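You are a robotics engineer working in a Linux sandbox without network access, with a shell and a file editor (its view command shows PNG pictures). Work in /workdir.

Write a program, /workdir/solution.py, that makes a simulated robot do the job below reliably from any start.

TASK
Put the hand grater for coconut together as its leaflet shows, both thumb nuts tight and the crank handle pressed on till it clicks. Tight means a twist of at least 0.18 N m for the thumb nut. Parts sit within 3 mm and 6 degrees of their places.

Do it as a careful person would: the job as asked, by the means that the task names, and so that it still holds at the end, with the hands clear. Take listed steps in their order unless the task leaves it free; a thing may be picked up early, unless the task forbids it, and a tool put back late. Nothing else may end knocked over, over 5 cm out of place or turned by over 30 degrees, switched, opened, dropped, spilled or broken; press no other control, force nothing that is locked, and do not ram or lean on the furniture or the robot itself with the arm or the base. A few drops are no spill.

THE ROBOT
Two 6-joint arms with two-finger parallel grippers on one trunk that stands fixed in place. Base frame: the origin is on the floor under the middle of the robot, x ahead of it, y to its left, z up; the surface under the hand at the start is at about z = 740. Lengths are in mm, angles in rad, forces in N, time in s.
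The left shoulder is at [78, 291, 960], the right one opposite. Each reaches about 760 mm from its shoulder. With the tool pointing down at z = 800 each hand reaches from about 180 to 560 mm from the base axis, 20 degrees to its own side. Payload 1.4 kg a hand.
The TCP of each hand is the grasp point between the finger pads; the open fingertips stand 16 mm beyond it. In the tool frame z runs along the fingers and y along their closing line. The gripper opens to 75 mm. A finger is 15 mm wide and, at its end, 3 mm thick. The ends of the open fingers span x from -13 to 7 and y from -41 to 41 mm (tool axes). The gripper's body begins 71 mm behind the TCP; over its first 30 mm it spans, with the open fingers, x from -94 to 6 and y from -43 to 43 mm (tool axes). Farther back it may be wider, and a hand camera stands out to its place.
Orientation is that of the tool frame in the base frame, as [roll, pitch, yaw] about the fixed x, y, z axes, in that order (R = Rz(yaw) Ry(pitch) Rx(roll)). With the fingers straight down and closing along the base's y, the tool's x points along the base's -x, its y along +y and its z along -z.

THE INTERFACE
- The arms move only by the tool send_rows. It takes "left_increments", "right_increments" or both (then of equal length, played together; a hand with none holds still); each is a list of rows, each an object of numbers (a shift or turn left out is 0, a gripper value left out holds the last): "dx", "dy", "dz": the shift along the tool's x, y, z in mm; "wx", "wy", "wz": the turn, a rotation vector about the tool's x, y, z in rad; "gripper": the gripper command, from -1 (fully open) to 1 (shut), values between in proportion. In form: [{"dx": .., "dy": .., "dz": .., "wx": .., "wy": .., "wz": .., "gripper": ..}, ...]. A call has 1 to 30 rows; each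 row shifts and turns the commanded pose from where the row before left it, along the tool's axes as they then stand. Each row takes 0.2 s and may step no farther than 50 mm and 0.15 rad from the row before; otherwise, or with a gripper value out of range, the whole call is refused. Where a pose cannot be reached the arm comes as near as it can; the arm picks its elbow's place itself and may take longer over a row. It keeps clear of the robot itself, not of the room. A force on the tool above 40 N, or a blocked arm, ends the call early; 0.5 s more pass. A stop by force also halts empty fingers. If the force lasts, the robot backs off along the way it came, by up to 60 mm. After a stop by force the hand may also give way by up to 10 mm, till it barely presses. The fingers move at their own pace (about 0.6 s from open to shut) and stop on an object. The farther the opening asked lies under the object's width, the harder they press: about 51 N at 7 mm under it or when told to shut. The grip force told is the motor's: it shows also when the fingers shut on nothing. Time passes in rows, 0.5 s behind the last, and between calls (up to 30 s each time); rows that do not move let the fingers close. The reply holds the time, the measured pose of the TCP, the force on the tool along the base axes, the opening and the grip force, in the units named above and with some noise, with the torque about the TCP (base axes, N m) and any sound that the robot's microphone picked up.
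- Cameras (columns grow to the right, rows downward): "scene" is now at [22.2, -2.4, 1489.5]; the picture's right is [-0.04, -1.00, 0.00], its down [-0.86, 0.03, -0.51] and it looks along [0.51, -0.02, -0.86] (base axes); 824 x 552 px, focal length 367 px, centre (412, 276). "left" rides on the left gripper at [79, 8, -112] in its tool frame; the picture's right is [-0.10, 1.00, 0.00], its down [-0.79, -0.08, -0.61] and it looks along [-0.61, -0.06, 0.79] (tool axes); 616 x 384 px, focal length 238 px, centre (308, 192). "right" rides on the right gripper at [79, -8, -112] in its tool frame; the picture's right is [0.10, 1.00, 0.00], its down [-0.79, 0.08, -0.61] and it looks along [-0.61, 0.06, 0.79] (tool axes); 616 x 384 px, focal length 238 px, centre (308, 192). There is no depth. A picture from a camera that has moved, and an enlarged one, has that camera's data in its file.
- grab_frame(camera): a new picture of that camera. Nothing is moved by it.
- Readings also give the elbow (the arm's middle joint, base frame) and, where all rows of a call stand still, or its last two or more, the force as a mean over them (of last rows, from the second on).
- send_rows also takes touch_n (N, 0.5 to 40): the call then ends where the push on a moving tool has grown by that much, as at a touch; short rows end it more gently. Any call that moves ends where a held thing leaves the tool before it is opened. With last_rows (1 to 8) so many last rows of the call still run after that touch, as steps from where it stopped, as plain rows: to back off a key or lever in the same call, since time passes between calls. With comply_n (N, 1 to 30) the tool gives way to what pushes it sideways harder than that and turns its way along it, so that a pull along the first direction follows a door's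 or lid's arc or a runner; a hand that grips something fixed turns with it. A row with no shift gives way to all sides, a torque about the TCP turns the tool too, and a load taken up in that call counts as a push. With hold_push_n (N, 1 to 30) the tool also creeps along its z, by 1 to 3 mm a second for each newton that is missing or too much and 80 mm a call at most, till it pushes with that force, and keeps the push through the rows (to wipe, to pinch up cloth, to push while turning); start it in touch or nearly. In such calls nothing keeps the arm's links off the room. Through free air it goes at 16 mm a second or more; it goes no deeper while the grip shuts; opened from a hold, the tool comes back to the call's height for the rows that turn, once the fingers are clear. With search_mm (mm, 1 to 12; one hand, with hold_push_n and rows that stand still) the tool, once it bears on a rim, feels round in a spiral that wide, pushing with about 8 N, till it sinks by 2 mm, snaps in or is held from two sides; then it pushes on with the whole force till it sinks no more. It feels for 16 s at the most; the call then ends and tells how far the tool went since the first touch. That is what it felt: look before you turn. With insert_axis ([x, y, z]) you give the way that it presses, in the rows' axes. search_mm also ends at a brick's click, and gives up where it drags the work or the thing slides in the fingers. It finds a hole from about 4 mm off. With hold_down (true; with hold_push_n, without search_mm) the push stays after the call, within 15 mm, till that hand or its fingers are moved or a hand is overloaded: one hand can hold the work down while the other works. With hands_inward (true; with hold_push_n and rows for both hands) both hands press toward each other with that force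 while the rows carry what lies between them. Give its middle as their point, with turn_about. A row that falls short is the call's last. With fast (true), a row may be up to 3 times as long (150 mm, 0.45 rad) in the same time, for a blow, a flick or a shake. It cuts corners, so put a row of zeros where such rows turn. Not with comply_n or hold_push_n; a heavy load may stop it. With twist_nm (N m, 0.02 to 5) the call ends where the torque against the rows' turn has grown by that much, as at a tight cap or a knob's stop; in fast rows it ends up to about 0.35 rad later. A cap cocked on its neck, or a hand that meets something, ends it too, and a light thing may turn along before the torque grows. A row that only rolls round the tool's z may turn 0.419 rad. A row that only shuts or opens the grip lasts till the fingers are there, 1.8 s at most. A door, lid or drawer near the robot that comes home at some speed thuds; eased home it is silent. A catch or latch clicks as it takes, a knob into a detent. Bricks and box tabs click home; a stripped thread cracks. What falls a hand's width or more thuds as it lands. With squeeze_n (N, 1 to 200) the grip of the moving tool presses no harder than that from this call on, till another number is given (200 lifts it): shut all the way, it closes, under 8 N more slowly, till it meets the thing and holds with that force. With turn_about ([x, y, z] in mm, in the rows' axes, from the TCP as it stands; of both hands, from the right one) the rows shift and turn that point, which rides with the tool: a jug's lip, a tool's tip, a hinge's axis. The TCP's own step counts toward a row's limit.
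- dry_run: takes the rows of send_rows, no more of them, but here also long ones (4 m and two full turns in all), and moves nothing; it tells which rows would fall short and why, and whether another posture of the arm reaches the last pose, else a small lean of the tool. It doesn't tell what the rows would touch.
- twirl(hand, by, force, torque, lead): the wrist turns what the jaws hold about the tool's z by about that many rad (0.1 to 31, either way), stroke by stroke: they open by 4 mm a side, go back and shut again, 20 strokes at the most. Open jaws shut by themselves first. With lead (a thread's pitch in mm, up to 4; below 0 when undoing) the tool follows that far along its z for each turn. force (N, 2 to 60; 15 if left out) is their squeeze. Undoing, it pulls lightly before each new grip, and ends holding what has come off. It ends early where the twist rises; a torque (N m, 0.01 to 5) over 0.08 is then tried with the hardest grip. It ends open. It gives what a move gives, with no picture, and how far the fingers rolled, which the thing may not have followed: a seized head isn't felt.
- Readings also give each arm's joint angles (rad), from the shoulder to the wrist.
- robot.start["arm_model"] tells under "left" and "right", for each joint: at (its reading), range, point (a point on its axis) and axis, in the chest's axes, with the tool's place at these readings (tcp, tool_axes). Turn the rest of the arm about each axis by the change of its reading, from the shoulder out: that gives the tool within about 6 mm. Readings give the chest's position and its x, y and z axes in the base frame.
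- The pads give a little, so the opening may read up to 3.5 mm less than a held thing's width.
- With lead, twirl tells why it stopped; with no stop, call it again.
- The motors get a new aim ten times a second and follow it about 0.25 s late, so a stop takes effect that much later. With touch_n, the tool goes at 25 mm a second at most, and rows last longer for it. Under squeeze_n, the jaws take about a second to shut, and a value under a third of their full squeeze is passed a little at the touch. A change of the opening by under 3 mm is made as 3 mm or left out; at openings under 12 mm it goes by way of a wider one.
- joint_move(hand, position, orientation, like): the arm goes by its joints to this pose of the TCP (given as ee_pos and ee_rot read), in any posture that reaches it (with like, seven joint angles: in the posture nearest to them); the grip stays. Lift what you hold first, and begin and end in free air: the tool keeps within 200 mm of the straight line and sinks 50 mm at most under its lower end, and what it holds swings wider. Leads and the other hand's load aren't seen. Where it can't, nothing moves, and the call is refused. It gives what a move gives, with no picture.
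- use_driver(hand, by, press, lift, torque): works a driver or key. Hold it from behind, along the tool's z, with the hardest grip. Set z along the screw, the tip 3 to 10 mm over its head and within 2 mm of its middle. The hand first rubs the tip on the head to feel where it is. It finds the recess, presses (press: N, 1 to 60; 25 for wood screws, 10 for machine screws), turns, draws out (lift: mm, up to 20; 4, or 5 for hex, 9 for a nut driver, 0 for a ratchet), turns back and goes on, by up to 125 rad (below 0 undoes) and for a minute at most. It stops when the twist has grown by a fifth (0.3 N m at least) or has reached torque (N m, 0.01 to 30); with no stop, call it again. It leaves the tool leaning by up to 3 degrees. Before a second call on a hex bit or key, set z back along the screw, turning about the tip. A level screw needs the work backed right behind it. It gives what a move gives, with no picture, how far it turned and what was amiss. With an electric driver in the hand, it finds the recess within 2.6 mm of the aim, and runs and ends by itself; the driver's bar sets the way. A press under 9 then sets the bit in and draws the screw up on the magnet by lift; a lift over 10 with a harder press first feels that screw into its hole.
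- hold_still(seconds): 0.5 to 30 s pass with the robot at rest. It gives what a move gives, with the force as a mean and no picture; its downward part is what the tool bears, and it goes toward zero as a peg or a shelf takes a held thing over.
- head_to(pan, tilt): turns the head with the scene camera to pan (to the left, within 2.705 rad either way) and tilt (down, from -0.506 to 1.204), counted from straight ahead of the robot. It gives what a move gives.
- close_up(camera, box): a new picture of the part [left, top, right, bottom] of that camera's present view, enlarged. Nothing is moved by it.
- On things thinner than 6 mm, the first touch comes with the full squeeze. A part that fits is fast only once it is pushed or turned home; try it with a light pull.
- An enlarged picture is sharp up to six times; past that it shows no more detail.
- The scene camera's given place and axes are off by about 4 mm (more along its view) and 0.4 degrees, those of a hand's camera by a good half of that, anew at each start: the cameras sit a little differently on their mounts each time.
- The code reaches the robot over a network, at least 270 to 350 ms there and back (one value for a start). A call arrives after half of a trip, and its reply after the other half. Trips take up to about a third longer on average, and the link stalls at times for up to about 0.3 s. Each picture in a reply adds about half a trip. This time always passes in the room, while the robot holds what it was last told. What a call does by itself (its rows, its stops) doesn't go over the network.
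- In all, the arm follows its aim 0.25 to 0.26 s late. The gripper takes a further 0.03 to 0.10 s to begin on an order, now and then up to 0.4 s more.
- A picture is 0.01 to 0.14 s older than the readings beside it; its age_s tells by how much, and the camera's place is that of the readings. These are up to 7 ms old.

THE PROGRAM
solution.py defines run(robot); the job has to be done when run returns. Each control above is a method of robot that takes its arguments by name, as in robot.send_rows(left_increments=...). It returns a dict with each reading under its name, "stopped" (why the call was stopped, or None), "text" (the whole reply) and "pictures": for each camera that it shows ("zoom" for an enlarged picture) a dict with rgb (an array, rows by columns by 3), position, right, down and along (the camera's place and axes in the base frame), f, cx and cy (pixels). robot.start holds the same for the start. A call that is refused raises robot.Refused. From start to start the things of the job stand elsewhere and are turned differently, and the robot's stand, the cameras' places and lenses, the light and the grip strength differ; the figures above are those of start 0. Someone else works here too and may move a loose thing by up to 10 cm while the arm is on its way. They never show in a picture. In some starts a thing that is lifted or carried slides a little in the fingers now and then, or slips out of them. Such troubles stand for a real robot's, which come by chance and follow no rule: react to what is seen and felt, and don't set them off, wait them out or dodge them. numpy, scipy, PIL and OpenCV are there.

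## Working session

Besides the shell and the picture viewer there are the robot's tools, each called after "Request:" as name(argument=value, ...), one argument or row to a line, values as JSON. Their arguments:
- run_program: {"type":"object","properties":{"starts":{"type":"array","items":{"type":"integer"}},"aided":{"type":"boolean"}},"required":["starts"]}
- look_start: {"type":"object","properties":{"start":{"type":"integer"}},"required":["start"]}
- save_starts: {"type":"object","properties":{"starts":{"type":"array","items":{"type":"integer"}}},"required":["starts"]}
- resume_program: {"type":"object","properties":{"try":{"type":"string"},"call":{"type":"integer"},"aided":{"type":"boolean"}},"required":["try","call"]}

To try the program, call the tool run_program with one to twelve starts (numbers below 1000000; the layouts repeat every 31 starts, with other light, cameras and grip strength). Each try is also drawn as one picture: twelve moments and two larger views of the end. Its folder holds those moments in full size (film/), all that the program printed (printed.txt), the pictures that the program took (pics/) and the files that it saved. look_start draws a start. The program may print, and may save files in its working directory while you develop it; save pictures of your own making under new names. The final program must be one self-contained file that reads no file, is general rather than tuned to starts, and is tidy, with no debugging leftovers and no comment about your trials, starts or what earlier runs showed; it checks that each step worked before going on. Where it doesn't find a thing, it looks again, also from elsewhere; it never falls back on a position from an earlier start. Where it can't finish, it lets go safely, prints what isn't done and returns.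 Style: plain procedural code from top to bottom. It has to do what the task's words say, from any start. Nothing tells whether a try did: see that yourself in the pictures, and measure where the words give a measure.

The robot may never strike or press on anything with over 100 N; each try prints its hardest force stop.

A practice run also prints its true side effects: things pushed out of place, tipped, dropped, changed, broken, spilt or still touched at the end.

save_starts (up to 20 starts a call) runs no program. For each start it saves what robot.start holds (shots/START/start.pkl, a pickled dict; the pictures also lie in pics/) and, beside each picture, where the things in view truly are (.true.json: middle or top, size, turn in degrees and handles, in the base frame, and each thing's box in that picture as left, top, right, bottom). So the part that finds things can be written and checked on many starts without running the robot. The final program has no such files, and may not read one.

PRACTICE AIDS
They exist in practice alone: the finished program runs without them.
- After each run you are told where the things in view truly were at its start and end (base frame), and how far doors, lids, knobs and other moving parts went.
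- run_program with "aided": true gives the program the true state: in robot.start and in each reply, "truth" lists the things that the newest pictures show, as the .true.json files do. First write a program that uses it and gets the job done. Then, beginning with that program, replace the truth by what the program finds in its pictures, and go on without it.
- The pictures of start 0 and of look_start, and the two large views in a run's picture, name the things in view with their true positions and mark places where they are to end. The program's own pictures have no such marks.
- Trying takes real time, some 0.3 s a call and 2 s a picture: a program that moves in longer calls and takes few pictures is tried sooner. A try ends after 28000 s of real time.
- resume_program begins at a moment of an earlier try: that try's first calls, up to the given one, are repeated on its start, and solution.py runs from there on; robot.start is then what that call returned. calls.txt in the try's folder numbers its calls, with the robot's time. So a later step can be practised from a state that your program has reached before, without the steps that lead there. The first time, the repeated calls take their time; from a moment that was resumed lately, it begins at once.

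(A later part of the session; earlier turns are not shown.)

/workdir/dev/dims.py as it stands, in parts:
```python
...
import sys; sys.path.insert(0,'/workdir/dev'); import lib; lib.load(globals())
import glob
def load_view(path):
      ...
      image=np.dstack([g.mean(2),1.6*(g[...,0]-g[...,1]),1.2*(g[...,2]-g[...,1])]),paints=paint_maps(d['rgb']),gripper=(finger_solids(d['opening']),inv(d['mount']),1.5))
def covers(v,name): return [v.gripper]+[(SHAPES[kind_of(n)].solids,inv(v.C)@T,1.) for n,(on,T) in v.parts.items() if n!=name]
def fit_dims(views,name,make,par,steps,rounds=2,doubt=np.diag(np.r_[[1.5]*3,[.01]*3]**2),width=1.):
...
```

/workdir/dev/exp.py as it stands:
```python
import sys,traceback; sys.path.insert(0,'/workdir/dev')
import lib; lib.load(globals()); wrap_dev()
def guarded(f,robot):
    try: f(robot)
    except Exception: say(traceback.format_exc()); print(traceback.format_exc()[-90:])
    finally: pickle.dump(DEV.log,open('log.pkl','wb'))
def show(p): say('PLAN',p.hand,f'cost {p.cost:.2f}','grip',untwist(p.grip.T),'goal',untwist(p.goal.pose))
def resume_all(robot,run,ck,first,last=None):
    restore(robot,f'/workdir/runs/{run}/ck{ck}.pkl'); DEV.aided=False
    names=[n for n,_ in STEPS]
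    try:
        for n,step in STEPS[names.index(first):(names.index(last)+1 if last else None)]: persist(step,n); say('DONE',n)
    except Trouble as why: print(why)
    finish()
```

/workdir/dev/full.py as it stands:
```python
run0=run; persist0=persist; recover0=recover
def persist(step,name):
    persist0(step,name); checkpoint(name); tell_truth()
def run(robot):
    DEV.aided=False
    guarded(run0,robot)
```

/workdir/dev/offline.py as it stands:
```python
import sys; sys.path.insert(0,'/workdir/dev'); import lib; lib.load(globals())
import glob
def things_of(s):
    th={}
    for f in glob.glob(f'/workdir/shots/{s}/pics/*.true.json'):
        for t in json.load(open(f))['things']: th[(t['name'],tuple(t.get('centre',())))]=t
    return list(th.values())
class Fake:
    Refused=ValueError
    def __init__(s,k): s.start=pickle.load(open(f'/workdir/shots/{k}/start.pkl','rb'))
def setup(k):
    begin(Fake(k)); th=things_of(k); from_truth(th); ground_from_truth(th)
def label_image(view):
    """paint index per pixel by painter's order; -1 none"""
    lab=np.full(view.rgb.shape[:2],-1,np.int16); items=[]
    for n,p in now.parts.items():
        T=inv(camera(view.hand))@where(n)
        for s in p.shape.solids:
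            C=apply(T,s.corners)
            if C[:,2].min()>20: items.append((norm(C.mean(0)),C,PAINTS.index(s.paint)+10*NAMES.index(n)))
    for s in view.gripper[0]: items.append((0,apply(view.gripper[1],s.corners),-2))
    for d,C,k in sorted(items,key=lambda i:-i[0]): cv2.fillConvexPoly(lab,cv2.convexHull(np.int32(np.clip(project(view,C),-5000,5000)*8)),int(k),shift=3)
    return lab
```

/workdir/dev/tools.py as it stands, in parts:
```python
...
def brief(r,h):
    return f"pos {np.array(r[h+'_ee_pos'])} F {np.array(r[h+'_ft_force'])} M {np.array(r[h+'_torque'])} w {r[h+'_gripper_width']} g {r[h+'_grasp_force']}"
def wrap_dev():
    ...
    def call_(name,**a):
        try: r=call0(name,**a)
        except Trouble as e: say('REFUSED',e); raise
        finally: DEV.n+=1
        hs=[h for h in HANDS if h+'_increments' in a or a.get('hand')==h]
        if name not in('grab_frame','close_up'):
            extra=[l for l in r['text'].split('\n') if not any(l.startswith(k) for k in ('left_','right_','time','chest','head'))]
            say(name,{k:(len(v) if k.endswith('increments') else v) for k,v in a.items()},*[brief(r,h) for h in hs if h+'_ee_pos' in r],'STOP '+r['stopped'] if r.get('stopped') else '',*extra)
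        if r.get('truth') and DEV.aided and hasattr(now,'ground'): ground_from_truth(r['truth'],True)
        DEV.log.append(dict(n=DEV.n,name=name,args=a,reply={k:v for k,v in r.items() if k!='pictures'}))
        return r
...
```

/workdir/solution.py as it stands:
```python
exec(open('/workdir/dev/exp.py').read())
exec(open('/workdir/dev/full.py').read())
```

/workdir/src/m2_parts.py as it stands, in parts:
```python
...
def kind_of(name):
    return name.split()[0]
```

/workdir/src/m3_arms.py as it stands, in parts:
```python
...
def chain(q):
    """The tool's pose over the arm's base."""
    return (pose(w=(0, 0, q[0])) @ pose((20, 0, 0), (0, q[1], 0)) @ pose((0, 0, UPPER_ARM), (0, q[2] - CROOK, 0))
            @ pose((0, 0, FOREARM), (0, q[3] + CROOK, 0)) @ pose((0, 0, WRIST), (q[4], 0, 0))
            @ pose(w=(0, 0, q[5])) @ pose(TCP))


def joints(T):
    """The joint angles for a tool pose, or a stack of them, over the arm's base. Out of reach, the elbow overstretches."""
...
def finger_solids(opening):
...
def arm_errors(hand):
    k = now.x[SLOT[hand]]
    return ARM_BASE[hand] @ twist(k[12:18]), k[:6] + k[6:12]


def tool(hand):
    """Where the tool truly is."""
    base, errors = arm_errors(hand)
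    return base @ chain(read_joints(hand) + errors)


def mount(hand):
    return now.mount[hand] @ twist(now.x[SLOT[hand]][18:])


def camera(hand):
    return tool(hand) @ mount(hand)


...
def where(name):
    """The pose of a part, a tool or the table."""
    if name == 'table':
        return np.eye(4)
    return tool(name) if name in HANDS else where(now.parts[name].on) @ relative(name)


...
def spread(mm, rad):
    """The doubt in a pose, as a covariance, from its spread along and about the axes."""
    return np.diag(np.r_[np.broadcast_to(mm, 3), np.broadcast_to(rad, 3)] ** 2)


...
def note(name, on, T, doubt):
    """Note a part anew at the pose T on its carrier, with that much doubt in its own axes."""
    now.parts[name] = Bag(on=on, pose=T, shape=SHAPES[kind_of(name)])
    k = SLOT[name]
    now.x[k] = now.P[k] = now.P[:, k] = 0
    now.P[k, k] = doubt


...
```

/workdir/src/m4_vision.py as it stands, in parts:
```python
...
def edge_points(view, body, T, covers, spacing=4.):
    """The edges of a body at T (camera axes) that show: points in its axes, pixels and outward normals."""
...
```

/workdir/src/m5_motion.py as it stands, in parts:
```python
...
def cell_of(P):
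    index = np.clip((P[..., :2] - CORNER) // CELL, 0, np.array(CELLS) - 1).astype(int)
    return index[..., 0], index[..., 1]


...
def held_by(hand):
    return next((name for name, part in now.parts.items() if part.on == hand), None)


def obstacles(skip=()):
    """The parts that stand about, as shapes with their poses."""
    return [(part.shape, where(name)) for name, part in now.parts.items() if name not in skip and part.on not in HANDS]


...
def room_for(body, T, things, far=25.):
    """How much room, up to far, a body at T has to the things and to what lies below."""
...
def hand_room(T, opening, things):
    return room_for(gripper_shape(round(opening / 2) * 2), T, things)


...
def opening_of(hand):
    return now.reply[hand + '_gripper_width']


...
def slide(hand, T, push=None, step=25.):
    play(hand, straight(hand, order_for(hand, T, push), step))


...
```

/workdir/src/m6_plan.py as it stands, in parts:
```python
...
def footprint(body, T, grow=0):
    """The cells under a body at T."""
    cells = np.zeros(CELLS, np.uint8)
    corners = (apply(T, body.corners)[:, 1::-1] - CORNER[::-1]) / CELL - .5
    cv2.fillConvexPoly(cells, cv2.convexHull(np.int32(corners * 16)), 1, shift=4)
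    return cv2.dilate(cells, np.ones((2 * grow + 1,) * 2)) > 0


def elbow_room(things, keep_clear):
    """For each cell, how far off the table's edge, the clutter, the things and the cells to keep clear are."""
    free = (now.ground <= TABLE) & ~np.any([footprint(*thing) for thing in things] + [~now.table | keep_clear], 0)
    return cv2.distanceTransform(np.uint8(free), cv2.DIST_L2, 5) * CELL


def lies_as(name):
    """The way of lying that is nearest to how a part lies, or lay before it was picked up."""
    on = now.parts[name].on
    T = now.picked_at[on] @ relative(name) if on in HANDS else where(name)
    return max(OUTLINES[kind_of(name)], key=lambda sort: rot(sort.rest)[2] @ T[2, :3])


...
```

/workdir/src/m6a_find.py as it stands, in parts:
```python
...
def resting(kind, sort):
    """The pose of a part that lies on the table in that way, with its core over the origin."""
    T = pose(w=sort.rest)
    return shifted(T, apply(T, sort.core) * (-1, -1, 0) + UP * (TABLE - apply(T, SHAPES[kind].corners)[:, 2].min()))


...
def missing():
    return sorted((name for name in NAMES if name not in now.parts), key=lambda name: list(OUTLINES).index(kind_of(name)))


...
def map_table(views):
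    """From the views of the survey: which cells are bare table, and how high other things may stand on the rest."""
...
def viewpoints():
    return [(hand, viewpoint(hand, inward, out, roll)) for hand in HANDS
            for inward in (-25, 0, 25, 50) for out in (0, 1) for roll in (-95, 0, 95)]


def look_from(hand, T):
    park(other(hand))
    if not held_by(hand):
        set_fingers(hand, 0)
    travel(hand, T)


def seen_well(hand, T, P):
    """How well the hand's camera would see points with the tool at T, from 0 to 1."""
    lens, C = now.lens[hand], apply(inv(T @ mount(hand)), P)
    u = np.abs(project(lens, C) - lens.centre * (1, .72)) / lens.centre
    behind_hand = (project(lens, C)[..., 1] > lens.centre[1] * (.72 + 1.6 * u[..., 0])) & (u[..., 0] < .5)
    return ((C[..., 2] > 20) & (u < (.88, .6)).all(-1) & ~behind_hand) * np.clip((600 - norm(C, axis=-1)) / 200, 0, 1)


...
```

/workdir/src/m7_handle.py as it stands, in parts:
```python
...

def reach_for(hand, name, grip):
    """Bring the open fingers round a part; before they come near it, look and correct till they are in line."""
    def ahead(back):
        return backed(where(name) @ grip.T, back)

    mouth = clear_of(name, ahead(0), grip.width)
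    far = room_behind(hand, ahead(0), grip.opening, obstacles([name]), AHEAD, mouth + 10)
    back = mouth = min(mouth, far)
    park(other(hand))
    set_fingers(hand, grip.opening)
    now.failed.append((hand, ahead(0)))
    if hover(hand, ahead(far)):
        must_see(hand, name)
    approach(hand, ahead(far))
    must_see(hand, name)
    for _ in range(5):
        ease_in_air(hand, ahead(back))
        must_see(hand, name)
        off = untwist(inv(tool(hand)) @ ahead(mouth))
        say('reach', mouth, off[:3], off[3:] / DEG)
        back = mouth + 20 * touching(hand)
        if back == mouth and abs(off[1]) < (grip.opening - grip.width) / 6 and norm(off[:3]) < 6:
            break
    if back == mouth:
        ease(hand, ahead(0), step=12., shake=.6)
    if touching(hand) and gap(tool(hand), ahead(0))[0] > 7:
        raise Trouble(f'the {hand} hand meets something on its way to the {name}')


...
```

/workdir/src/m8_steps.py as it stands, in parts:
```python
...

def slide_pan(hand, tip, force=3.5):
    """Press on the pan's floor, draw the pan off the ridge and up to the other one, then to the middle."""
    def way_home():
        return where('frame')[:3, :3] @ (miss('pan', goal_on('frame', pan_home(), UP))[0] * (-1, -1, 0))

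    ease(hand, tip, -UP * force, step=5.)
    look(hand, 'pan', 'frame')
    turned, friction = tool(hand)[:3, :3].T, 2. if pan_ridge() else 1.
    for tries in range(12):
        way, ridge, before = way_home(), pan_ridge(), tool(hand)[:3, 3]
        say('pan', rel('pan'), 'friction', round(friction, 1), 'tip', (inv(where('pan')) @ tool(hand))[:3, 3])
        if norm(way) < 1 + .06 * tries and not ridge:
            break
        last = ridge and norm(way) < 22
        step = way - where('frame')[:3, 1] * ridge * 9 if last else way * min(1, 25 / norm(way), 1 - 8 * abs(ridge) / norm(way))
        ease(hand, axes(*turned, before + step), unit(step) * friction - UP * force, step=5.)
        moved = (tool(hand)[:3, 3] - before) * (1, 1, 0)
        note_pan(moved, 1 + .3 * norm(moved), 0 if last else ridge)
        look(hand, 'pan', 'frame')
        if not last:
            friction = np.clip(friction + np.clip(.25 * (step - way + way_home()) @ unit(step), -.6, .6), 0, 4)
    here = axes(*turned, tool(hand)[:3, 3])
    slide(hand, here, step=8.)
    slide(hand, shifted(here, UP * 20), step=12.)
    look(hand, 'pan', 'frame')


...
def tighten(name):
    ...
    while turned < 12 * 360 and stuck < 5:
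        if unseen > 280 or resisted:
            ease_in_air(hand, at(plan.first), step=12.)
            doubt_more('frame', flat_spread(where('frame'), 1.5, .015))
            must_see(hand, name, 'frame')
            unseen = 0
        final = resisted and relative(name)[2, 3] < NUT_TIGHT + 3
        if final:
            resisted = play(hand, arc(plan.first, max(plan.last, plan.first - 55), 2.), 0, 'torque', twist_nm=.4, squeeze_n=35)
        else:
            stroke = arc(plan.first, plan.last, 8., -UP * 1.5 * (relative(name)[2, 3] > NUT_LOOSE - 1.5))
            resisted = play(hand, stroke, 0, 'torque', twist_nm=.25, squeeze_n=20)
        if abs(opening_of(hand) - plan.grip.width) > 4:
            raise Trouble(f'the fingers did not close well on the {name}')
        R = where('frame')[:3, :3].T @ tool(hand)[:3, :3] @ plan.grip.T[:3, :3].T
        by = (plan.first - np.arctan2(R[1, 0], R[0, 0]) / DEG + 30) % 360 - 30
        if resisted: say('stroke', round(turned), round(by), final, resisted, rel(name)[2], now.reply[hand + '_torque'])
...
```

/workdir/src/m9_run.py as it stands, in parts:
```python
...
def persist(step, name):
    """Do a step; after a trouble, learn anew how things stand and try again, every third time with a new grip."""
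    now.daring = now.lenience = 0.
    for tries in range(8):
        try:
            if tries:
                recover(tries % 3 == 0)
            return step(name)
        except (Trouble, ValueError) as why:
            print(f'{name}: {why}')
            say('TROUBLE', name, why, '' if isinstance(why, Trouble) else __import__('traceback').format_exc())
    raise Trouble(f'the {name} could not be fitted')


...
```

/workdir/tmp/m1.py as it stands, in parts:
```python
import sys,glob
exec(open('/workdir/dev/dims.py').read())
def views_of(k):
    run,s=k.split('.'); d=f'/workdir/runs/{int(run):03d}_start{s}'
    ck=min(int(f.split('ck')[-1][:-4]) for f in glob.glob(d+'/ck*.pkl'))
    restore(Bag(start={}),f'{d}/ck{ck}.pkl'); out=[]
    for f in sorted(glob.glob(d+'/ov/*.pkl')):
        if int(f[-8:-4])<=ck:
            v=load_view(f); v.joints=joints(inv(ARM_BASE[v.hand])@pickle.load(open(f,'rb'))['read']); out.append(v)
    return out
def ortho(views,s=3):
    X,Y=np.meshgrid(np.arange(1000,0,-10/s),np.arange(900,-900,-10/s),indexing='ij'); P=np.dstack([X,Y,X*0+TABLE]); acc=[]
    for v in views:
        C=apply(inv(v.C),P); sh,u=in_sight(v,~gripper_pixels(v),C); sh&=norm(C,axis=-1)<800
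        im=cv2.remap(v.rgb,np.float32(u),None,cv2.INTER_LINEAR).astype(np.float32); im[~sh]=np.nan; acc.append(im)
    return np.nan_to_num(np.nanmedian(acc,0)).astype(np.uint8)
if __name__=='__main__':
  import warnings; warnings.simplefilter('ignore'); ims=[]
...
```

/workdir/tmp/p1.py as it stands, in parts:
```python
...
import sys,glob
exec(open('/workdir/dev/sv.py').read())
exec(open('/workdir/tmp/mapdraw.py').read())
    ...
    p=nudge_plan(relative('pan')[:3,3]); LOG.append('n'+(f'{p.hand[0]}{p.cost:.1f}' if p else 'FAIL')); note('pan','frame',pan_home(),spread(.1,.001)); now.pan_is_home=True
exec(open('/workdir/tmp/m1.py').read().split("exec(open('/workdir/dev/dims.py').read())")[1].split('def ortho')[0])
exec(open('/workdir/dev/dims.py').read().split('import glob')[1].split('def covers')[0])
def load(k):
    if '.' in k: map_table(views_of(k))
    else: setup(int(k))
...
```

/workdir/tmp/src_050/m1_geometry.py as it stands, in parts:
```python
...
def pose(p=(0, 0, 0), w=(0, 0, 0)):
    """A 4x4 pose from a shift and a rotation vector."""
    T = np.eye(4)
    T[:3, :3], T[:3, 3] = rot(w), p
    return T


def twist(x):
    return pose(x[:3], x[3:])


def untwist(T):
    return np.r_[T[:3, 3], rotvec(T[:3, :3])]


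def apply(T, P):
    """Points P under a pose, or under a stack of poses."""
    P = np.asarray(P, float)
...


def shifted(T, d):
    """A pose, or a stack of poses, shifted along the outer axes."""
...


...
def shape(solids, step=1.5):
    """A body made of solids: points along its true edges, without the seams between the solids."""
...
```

View /workdir/tmp/a.png

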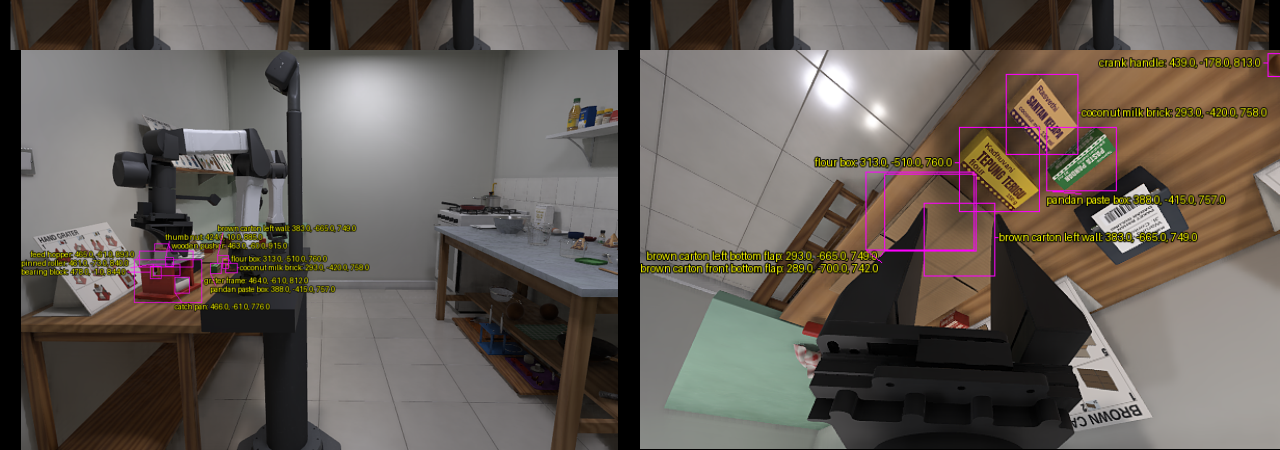

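```bash
cd /workdir; cat > tmp/vx.py <<'E'
"""python tmp/vx.py K,K seed0 seed1 [pslip pmove]: whole job with an ideal arm and ideal sight; random slips and moved parts"""
import sys,glob,traceback,builtins
exec(open('/workdir/dev/sv.py').read())
exec(open('/workdir/tmp/m1.py').read().split("exec(open('/workdir/dev/dims.py').read())")[1].split('def ortho')[0])
exec(open('/workdir/dev/dims.py').read().split('import glob')[1].split('def covers')[0])
VERB='v' in sys.argv
LOG=[]; SIM=Bag()
def say(*a):
    if a[0] in('MOVE',): LOG.append(f'({a[1][:2]})')
    if a[0]=='TOW': LOG.append('tow')
    if a[0]=='DONE': LOG.append(a[1][:2])
    if a[0]=='TROUBLE': LOG.append(f'<{str(a[2])[:44]}{a[3][-300:]}>')
    if a[0]=='GIVE UP': LOG.append('GIVEUP '+('' if 'could not be fitted' in a[1] else a[1][-500:]))
    if VERB and a[0] in('MOVE','TOW','DONE','TROUBLE','PLAN','STROKES','SIM'): builtins.print(*a)
def print(*a): pass
def order_for(hand,T,push=None):
    base,errors=arm_errors(hand); return joints(inv(base)@T)-errors
def ease(hand,T,push=None,step=25.,shake=1.): slide(hand,T)
def ease_in_air(hand,T,step=25.): slide(hand,T)
def touching(hand): return False
def press_home(hand,goal): pass
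def stack(): return [f.name for f in traceback.extract_stack()]
def drop(name,at,sorts,sd):
    kind=kind_of(name)
    for k in range(300):
        sort=sorts[SIM.rng.integers(len(sorts))]; p=(at+SIM.rng.normal(0,sd+k/5,3))*(1,1,0)
        T=shifted(pose(w=UP*SIM.rng.uniform(0,7))@resting(kind,sort),p)
        if room_for(SHAPES[kind],shifted(T,UP*5),obstacles([name]))>3 and now.table[cell_of(p)]: break
    SIM.truth[name]=T; LOG.append(f'!{name[:2]}{OUTLINES[kind].index(sort)}'); say('SIM',name,untwist(T))
def call(name,**a):
    r=dict(now.reply,stopped=None,text='')
    for hand in HANDS:
        rows=a.get(hand+'_increments')
        if not rows: continue
        T=now.read[hand]; st=stack(); load=held_by(hand)
        if 'set_fingers' in st: SIM.width[hand]=0
        if 'tighten' in st and 'approach' not in st and 'set_fingers' not in st: SIM.width[hand]=26.8
        for i,row in enumerate(rows):
            if 'gripper' in row: r[hand+'_gripper_width']=max((1-row['gripper'])*37.6,SIM.width[hand]); r[hand+'_grasp_force']=50*((1-row['gripper'])*37.6<SIM.width[hand])
            d=np.array([row.get(k,0) for k in('dx','dy','dz','wx','wy','wz')])
            for s in(.5,1):
                now.read[hand]=T@twist(d*s); S=tool(hand); w=r[hand+'_gripper_width']
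                skip=[SIM.target] if r[hand+'_grasp_force'] or 'slide_pan' in st else []
                skip+=['pan'] if 'slide_pan' in st else [n for n in now.parts if 'nut' in n and now.parts[n].on=='frame'] if 'tighten' in st else ['frame']+[n for n,p in now.parts.items() if p.on=='frame'] if 'tow' in st and 'reach_for' not in st else []
                if 'tighten' in st and 'twist_nm' in a: continue
                things=[(SHAPES[kind_of(n)],SIM.truth.get(n,where(n))) for n,p in now.parts.items() if n not in skip and p.on not in HANDS and not(n in SIM.truth and n==SIM.target)]
                room=hand_room(S,w,things)
                if room<-1.6: SIM.hits.setdefault('hand:'+'/'.join(x for x in st[-7:-2] if x not in('play','slide','ease','ease_in_air','<lambda>'))+':'+SIM.target[:3],[]).append(room)
                if load and 'travel' in st:
                    room=room_for(now.parts[load].shape,where(load),things)
                    if room<-1: SIM.hits.setdefault('load:'+load[:3]+'/'.join(st[-5:-2]),[]).append(room)
            T=now.read[hand]
            if load and len(rows)>2 and ('travel' in st or 'pick' in st) and SIM.rng.random()<SIM.pslip/len(rows):
                low='pick' in st; p=where(load)[:3,3]; sorts=OUTLINES[kind_of(load)]
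                drop(load,p,[lies_as(load)] if low else sorts,5 if low else 20)
                r[hand+'_gripper_width']=SIM.width[hand]=0; r['stopped']='slip'; break
        if 'twist_nm' in a:
            SIM.strokes+=1
            if SIM.strokes>1:
                r['stopped']='torque'
                for n,p in now.parts.items():
                    if 'nut' in n and p.on=='frame': p.pose[2,3]=NUT_TIGHT
            if a['twist_nm']>.3: SIM.strokes=0
    now.reply=r; return r
reach0=reach_for; play0=play
def play(hand,orders,*a,**k):
    q=np.array(orders); over=np.maximum(JOINT_LOW-q,q-JOINT_HIGH).max() if len(q) else 0
    if over>.03: SIM.hits.setdefault('limit:'+'/'.join(x for x in stack()[-6:-1] if x not in('slide','ease','ease_in_air','<lambda>')),[]).append(-over*100)
    return play0(hand,orders,*a,**k)
def reach_for(hand,name,grip):
    SIM.target=name
    if name!='frame' and name not in SIM.truth and SIM.rng.random()<SIM.pmove:
        for _ in range(50):
            d=rot(UP*SIM.rng.uniform(0,7))@(SIM.rng.uniform(30,100),0,0); T=shifted(where(name),d)
            if room_for(SHAPES[kind_of(name)],shifted(T,UP*5),obstacles([name]))>4.5 and elbow_room(obstacles([name]),False)[footprint(SHAPES[kind_of(name)],T)].min()>10: SIM.truth[name]=T; LOG.append('?'+name[:2]); say('SIM',name,untwist(T)); break
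    reach0(hand,name,grip); SIM.width[hand]=grip.width
def visible(hand,name):
    if name in SIM.truth: return False
    back=inv(camera(hand)); covers=[(finger_solids(opening_of(hand)),inv(mount(hand)),1.5)]+[(p.shape.solids,back@where(n),.3) for n,p in now.parts.items() if n!=name]
    return len(edge_points(now.lens[hand],SHAPES[kind_of(name)],back@where(name),covers,2.5).u)>=16
def look(hand,*names,at=None):
    now.fits={n:Bag(good=visible(hand,n)) for n in {*names,'hopper'} if n in now.parts}
    now.view=Bag(hand=hand,image=np.zeros(3)); return all(map(was_seen,names))
def measure(*a,**k): pass
anew0=search_anew
def search_anew(name):
    T=where(name)
    if name not in SIM.truth:
        if rot(lies_as(name).rest)[2]@T[2,:3]<.98 and kind_of(name) in('nut','block'):
            sort=OUTLINES[kind_of(name)][2 if kind_of(name)=='block' else SIM.rng.integers(1,3)]
            T=shifted(pose(w=UP*np.arctan2(T[1,2],T[0,2]))@resting(kind_of(name),sort),apply(T,sort.core)*(1,1,0))
        if now.parts[name].on!='table': raise RuntimeError('fitted part lost '+name)
        SIM.truth[name]=T
    anew0(name)
def survey(first=(),near=None):
    if missing():
        look_from(*max(viewpoints(),key=lambda p:seen_well(*p,SIM.truth[missing()[0]][:3,3])))
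        for n in missing(): note(n,'table',SIM.truth.pop(n),spread(.1,.001))
def begin_sim(k,seed):
    if '.' in k: map_table(views_of(k))
    else: setup(int(k))
    SIM.rng=np.random.default_rng([seed,int(k.split('.')[-1])]); SIM.truth={}; SIM.hits={}; SIM.width={h:0 for h in HANDS}; SIM.strokes=0; SIM.target=''
    now.way_back={}; now.failed=[]; now.lost=set(); now.lifted_to={}; now.picked_at={}; now.bare_sag={}; now.grip={}; now.heard=''; now.pan_is_home=now.pan_is_flat=False; now.unsure={}
    now.reply=dict(now.reply)
    for h in HANDS:
        now.order[h]=np.array([(1 if h=='left' else -1)*.9,-.1,1.75,1.4,0,0]); now.read[h]=ARM_BASE[h]@chain(now.order[h]); now.reply[h+'_gripper_width']=0; now.reply[h+'_grasp_force']=0; now.reply[h+'_torque']=np.zeros(3)
        now.sag[h]=Bag(by=np.zeros(6),at=np.zeros(6))
    for n,p in now.parts.items(): note(n,'table',where(n),spread(.1,.001))
    if seed:
        for n in NAMES[1:]:
            for _ in range(9):
                T=shifted(pose(w=UP*SIM.rng.normal(0,.03))@shifted(where(n),-where(n)[:3,3]),where(n)[:3,3]+SIM.rng.normal(0,2,3)*(1,1,0))
                if room_for(SHAPES[kind_of(n)],shifted(T,UP*5),obstacles([n]))>3: note(n,'table',T,spread(.1,.001)); break
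        for h in HANDS:
            now.x[SLOT[h]][:6]=SIM.rng.normal(0,1,6)*DEG*(.4,.5,.6,1.8,1.8,1.8); now.x[SLOT[h]][12:15]=SIM.rng.normal(0,4,3)
del STEPS[0]
if __name__=='__main__':
    nums=[float(x) for x in sys.argv[4:] if x!='v']; SIM.pslip,SIM.pmove=nums or (0,0)
    for seed in range(int(sys.argv[2]),int(sys.argv[3])):
      for k in sys.argv[1].split(','):
        t0=time.time(); LOG.clear(); begin_sim(k,seed); b0=begin; begin=lambda r:None; run(None); begin=b0
        builtins.print('FAIL' if any('GIVEUP' in l for l in LOG) else 'ok',k,seed,*LOG,*[f'[{k_} {min(v):.0f}]' for k_,v in SIM.hits.items()],'%.0fs'%(time.time()-t0),flush=True)
E
timeout 500 python tmp/vx.py 0,51.24,51.27 0 1 2>&1 | cut -c1-1200
```

```text
ok 0 0 pa tow (ro) tow (pu) tow fr bl bl fr ro ho nu nu cr pu 22s
ok 51.24 0 pa fr bl bl tow (ro) tow (pu) tow fr ro ho nu nu (pu) cr pu [hand:slide_pan:pan -2] 20s
ok 51.27 0 (ro) (pa) pa tow (ro) tow fr bl bl fr (ro) ro ho nu (nu) nu cr pu 31s
```

```bash
cd /workdir; ls; wc -l src/*
```

```text
dev
pics
runs
shots
solution.py
src
start0
tmp
    28 src/m0_head.py
   133 src/m1_geometry.py
    78 src/m2_parts.py
   214 src/m3_arms.py
   199 src/m4_vision.py
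   292 src/m5_motion.py
   246 src/m6_plan.py
   296 src/m6a_find.py
   268 src/m7_handle.py
   358 src/m8_steps.py
   174 src/m8a_tow.py
   138 src/m9_run.py
  2424 total
```

```bash
cd /workdir; cat dev/build.py; cat tmp/vx.py | head -150
```

```text
"""python dev/build.py dev  -> solution.py execs the sources with logging;  python dev/build.py -> tidy single file"""
import sys,glob,re,ast
if sys.argv[1:]==['dev']:
    open('/workdir/solution.py','w').write("exec(open('/workdir/dev/exp.py').read())\nexec(open('/workdir/dev/full.py').read())\n"); sys.exit()
src='\n\n\n'.join(open(f).read().strip('\n') for f in sorted(glob.glob('/workdir/src/m*.py')))+'\n'
lines=src.split('\n'); drop=set()
def is_say(n): return isinstance(n,ast.Expr) and isinstance(n.value,ast.Call) and getattr(n.value.func,'id','')=='say'
for n in ast.walk(ast.parse(src)):
    if is_say(n) or isinstance(n,ast.If) and not n.orelse and all(map(is_say,n.body)): drop|=set(range(n.lineno-1,n.end_lineno))
out='\n'.join(l for i,l in enumerate(lines) if i not in drop); ast.parse(out); assert 'say(' not in out
open(sys.argv[1] if sys.argv[1:] else '/workdir/solution.py','w').write(out); print(len(out.split('\n')),'lines')
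"""python tmp/vx.py K,K seed0 seed1 [pslip pmove]: whole job with an ideal arm and ideal sight; random slips and moved parts"""
import sys,glob,traceback,builtins
exec(open('/workdir/dev/sv.py').read())
exec(open('/workdir/tmp/m1.py').read().split("exec(open('/workdir/dev/dims.py').read())")[1].split('def ortho')[0])
exec(open('/workdir/dev/dims.py').read().split('import glob')[1].split('def covers')[0])
VERB='v' in sys.argv
LOG=[]; SIM=Bag()
def say(*a):
    if a[0] in('MOVE',): LOG.append(f'({a[1][:2]})')
    if a[0]=='TOW': LOG.append('tow')
    if a[0]=='DONE': LOG.append(a[1][:2])
    if a[0]=='TROUBLE': LOG.append(f'<{str(a[2])[:44]}{a[3][-300:]}>')
    if a[0]=='GIVE UP': LOG.append('GIVEUP '+('' if 'could not be fitted' in a[1] else a[1][-500:]))
    if VERB and a[0] in('MOVE','TOW','DONE','TROUBLE','PLAN','STROKES','SIM'): builtins.print(*a)
def print(*a): pass
def order_for(hand,T,push=None):
    base,errors=arm_errors(hand); return joints(inv(base)@T)-errors
def ease(hand,T,push=None,step=25.,shake=1.): slide(hand,T)
def ease_in_air(hand,T,step=25.): slide(hand,T)
def touching(hand): return False
def press_home(hand,goal): pass
def stack(): return [f.name for f in traceback.extract_stack()]
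def drop(name,at,sorts,sd):
    kind=kind_of(name)
    for k in range(300):
        sort=sorts[SIM.rng.integers(len(sorts))]; p=(at+SIM.rng.normal(0,sd+k/5,3))*(1,1,0)
        T=shifted(pose(w=UP*SIM.rng.uniform(0,7))@resting(kind,sort),p)
        if room_for(SHAPES[kind],shifted(T,UP*5),obstacles([name]))>3 and now.table[cell_of(p)]: break
    SIM.truth[name]=T; LOG.append(f'!{name[:2]}{OUTLINES[kind].index(sort)}'); say('SIM',name,untwist(T))
def call(name,**a):
    r=dict(now.reply,stopped=None,text='')
    for hand in HANDS:
        rows=a.get(hand+'_increments')
        if not rows: continue
        T=now.read[hand]; st=stack(); load=held_by(hand)
        if 'set_fingers' in st: SIM.width[hand]=0
        if 'tighten' in st and 'approach' not in st and 'set_fingers' not in st: SIM.width[hand]=26.8
        for i,row in enumerate(rows):
            if 'gripper' in row: r[hand+'_gripper_width']=max((1-row['gripper'])*37.6,SIM.width[hand]); r[hand+'_grasp_force']=50*((1-row['gripper'])*37.6<SIM.width[hand])
            d=np.array([row.get(k,0) for k in('dx','dy','dz','wx','wy','wz')])
            for s in(.5,1):
                now.read[hand]=T@twist(d*s); S=tool(hand); w=r[hand+'_gripper_width']
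                skip=[SIM.target] if r[hand+'_grasp_force'] or 'slide_pan' in st else []
                skip+=['pan'] if 'slide_pan' in st else [n for n in now.parts if 'nut' in n and now.parts[n].on=='frame'] if 'tighten' in st else ['frame']+[n for n,p in now.parts.items() if p.on=='frame'] if 'tow' in st and 'reach_for' not in st else []
                if 'tighten' in st and 'twist_nm' in a: continue
                things=[(SHAPES[kind_of(n)],SIM.truth.get(n,where(n))) for n,p in now.parts.items() if n not in skip and p.on not in HANDS and not(n in SIM.truth and n==SIM.target)]
                room=hand_room(S,w,things)
                if room<-1.6: SIM.hits.setdefault('hand:'+'/'.join(x for x in st[-7:-2] if x not in('play','slide','ease','ease_in_air','<lambda>'))+':'+SIM.target[:3],[]).append(room)
                if load and 'travel' in st:
                    room=room_for(now.parts[load].shape,where(load),things)
                    if room<-1: SIM.hits.setdefault('load:'+load[:3]+'/'.join(st[-5:-2]),[]).append(room)
            T=now.read[hand]
            if load and len(rows)>2 and ('travel' in st or 'pick' in st) and SIM.rng.random()<SIM.pslip/len(rows):
                low='pick' in st; p=where(load)[:3,3]; sorts=OUTLINES[kind_of(load)]
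                drop(load,p,[lies_as(load)] if low else sorts,5 if low else 20)
                r[hand+'_gripper_width']=SIM.width[hand]=0; r['stopped']='slip'; break
        if 'twist_nm' in a:
            SIM.strokes+=1
            if SIM.strokes>1:
                r['stopped']='torque'
                for n,p in now.parts.items():
                    if 'nut' in n and p.on=='frame': p.pose[2,3]=NUT_TIGHT
            if a['twist_nm']>.3: SIM.strokes=0
    now.reply=r; return r
reach0=reach_for; play0=play
def play(hand,orders,*a,**k):
    q=np.array(orders); over=np.maximum(JOINT_LOW-q,q-JOINT_HIGH).max() if len(q) else 0
    if over>.03: SIM.hits.setdefault('limit:'+'/'.join(x for x in stack()[-6:-1] if x not in('slide','ease','ease_in_air','<lambda>')),[]).append(-over*100)
    return play0(hand,orders,*a,**k)
def reach_for(hand,name,grip):
    SIM.target=name
    if name!='frame' and name not in SIM.truth and SIM.rng.random()<SIM.pmove:
        for _ in range(50):
            d=rot(UP*SIM.rng.uniform(0,7))@(SIM.rng.uniform(30,100),0,0); T=shifted(where(name),d)
            if room_for(SHAPES[kind_of(name)],shifted(T,UP*5),obstacles([name]))>4.5 and elbow_room(obstacles([name]),False)[footprint(SHAPES[kind_of(name)],T)].min()>10: SIM.truth[name]=T; LOG.append('?'+name[:2]); say('SIM',name,untwist(T)); break
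    reach0(hand,name,grip); SIM.width[hand]=grip.width
def visible(hand,name):
    if name in SIM.truth: return False
    back=inv(camera(hand)); covers=[(finger_solids(opening_of(hand)),inv(mount(hand)),1.5)]+[(p.shape.solids,back@where(n),.3) for n,p in now.parts.items() if n!=name]
    return len(edge_points(now.lens[hand],SHAPES[kind_of(name)],back@where(name),covers,2.5).u)>=16
def look(hand,*names,at=None):
    now.fits={n:Bag(good=visible(hand,n)) for n in {*names,'hopper'} if n in now.parts}
    now.view=Bag(hand=hand,image=np.zeros(3)); return all(map(was_seen,names))
def measure(*a,**k): pass
anew0=search_anew
def search_anew(name):
    T=where(name)
    if name not in SIM.truth:
        if rot(lies_as(name).rest)[2]@T[2,:3]<.98 and kind_of(name) in('nut','block'):
            sort=OUTLINES[kind_of(name)][2 if kind_of(name)=='block' else SIM.rng.integers(1,3)]
            T=shifted(pose(w=UP*np.arctan2(T[1,2],T[0,2]))@resting(kind_of(name),sort),apply(T,sort.core)*(1,1,0))
        if now.parts[name].on!='table': raise RuntimeError('fitted part lost '+name)
        SIM.truth[name]=T
    anew0(name)
def survey(first=(),near=None):
    if missing():
        look_from(*max(viewpoints(),key=lambda p:seen_well(*p,SIM.truth[missing()[0]][:3,3])))
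        for n in missing(): note(n,'table',SIM.truth.pop(n),spread(.1,.001))
def begin_sim(k,seed):
    if '.' in k: map_table(views_of(k))
    else: setup(int(k))
    SIM.rng=np.random.default_rng([seed,int(k.split('.')[-1])]); SIM.truth={}; SIM.hits={}; SIM.width={h:0 for h in HANDS}; SIM.strokes=0; SIM.target=''
    now.way_back={}; now.failed=[]; now.lost=set(); now.lifted_to={}; now.picked_at={}; now.bare_sag={}; now.grip={}; now.heard=''; now.pan_is_home=now.pan_is_flat=False; now.unsure={}
    now.reply=dict(now.reply)
    for h in HANDS:
        now.order[h]=np.array([(1 if h=='left' else -1)*.9,-.1,1.75,1.4,0,0]); now.read[h]=ARM_BASE[h]@chain(now.order[h]); now.reply[h+'_gripper_width']=0; now.reply[h+'_grasp_force']=0; now.reply[h+'_torque']=np.zeros(3)
        now.sag[h]=Bag(by=np.zeros(6),at=np.zeros(6))
    for n,p in now.parts.items(): note(n,'table',where(n),spread(.1,.001))
    if seed:
        for n in NAMES[1:]:
            for _ in range(9):
                T=shifted(pose(w=UP*SIM.rng.normal(0,.03))@shifted(where(n),-where(n)[:3,3]),where(n)[:3,3]+SIM.rng.normal(0,2,3)*(1,1,0))
                if room_for(SHAPES[kind_of(n)],shifted(T,UP*5),obstacles([n]))>3: note(n,'table',T,spread(.1,.001)); break
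        for h in HANDS:
            now.x[SLOT[h]][:6]=SIM.rng.normal(0,1,6)*DEG*(.4,.5,.6,1.8,1.8,1.8); now.x[SLOT[h]][12:15]=SIM.rng.normal(0,4,3)
del STEPS[0]
if __name__=='__main__':
    nums=[float(x) for x in sys.argv[4:] if x!='v']; SIM.pslip,SIM.pmove=nums or (0,0)
    for seed in range(int(sys.argv[2]),int(sys.argv[3])):
      for k in sys.argv[1].split(','):
        t0=time.time(); LOG.clear(); begin_sim(k,seed); b0=begin; begin=lambda r:None; run(None); begin=b0
        builtins.print('FAIL' if any('GIVEUP' in l for l in LOG) else 'ok',k,seed,*LOG,*[f'[{k_} {min(v):.0f}]' for k_,v in SIM.hits.items()],'%.0fs'%(time.time()-t0),flush=True)
```

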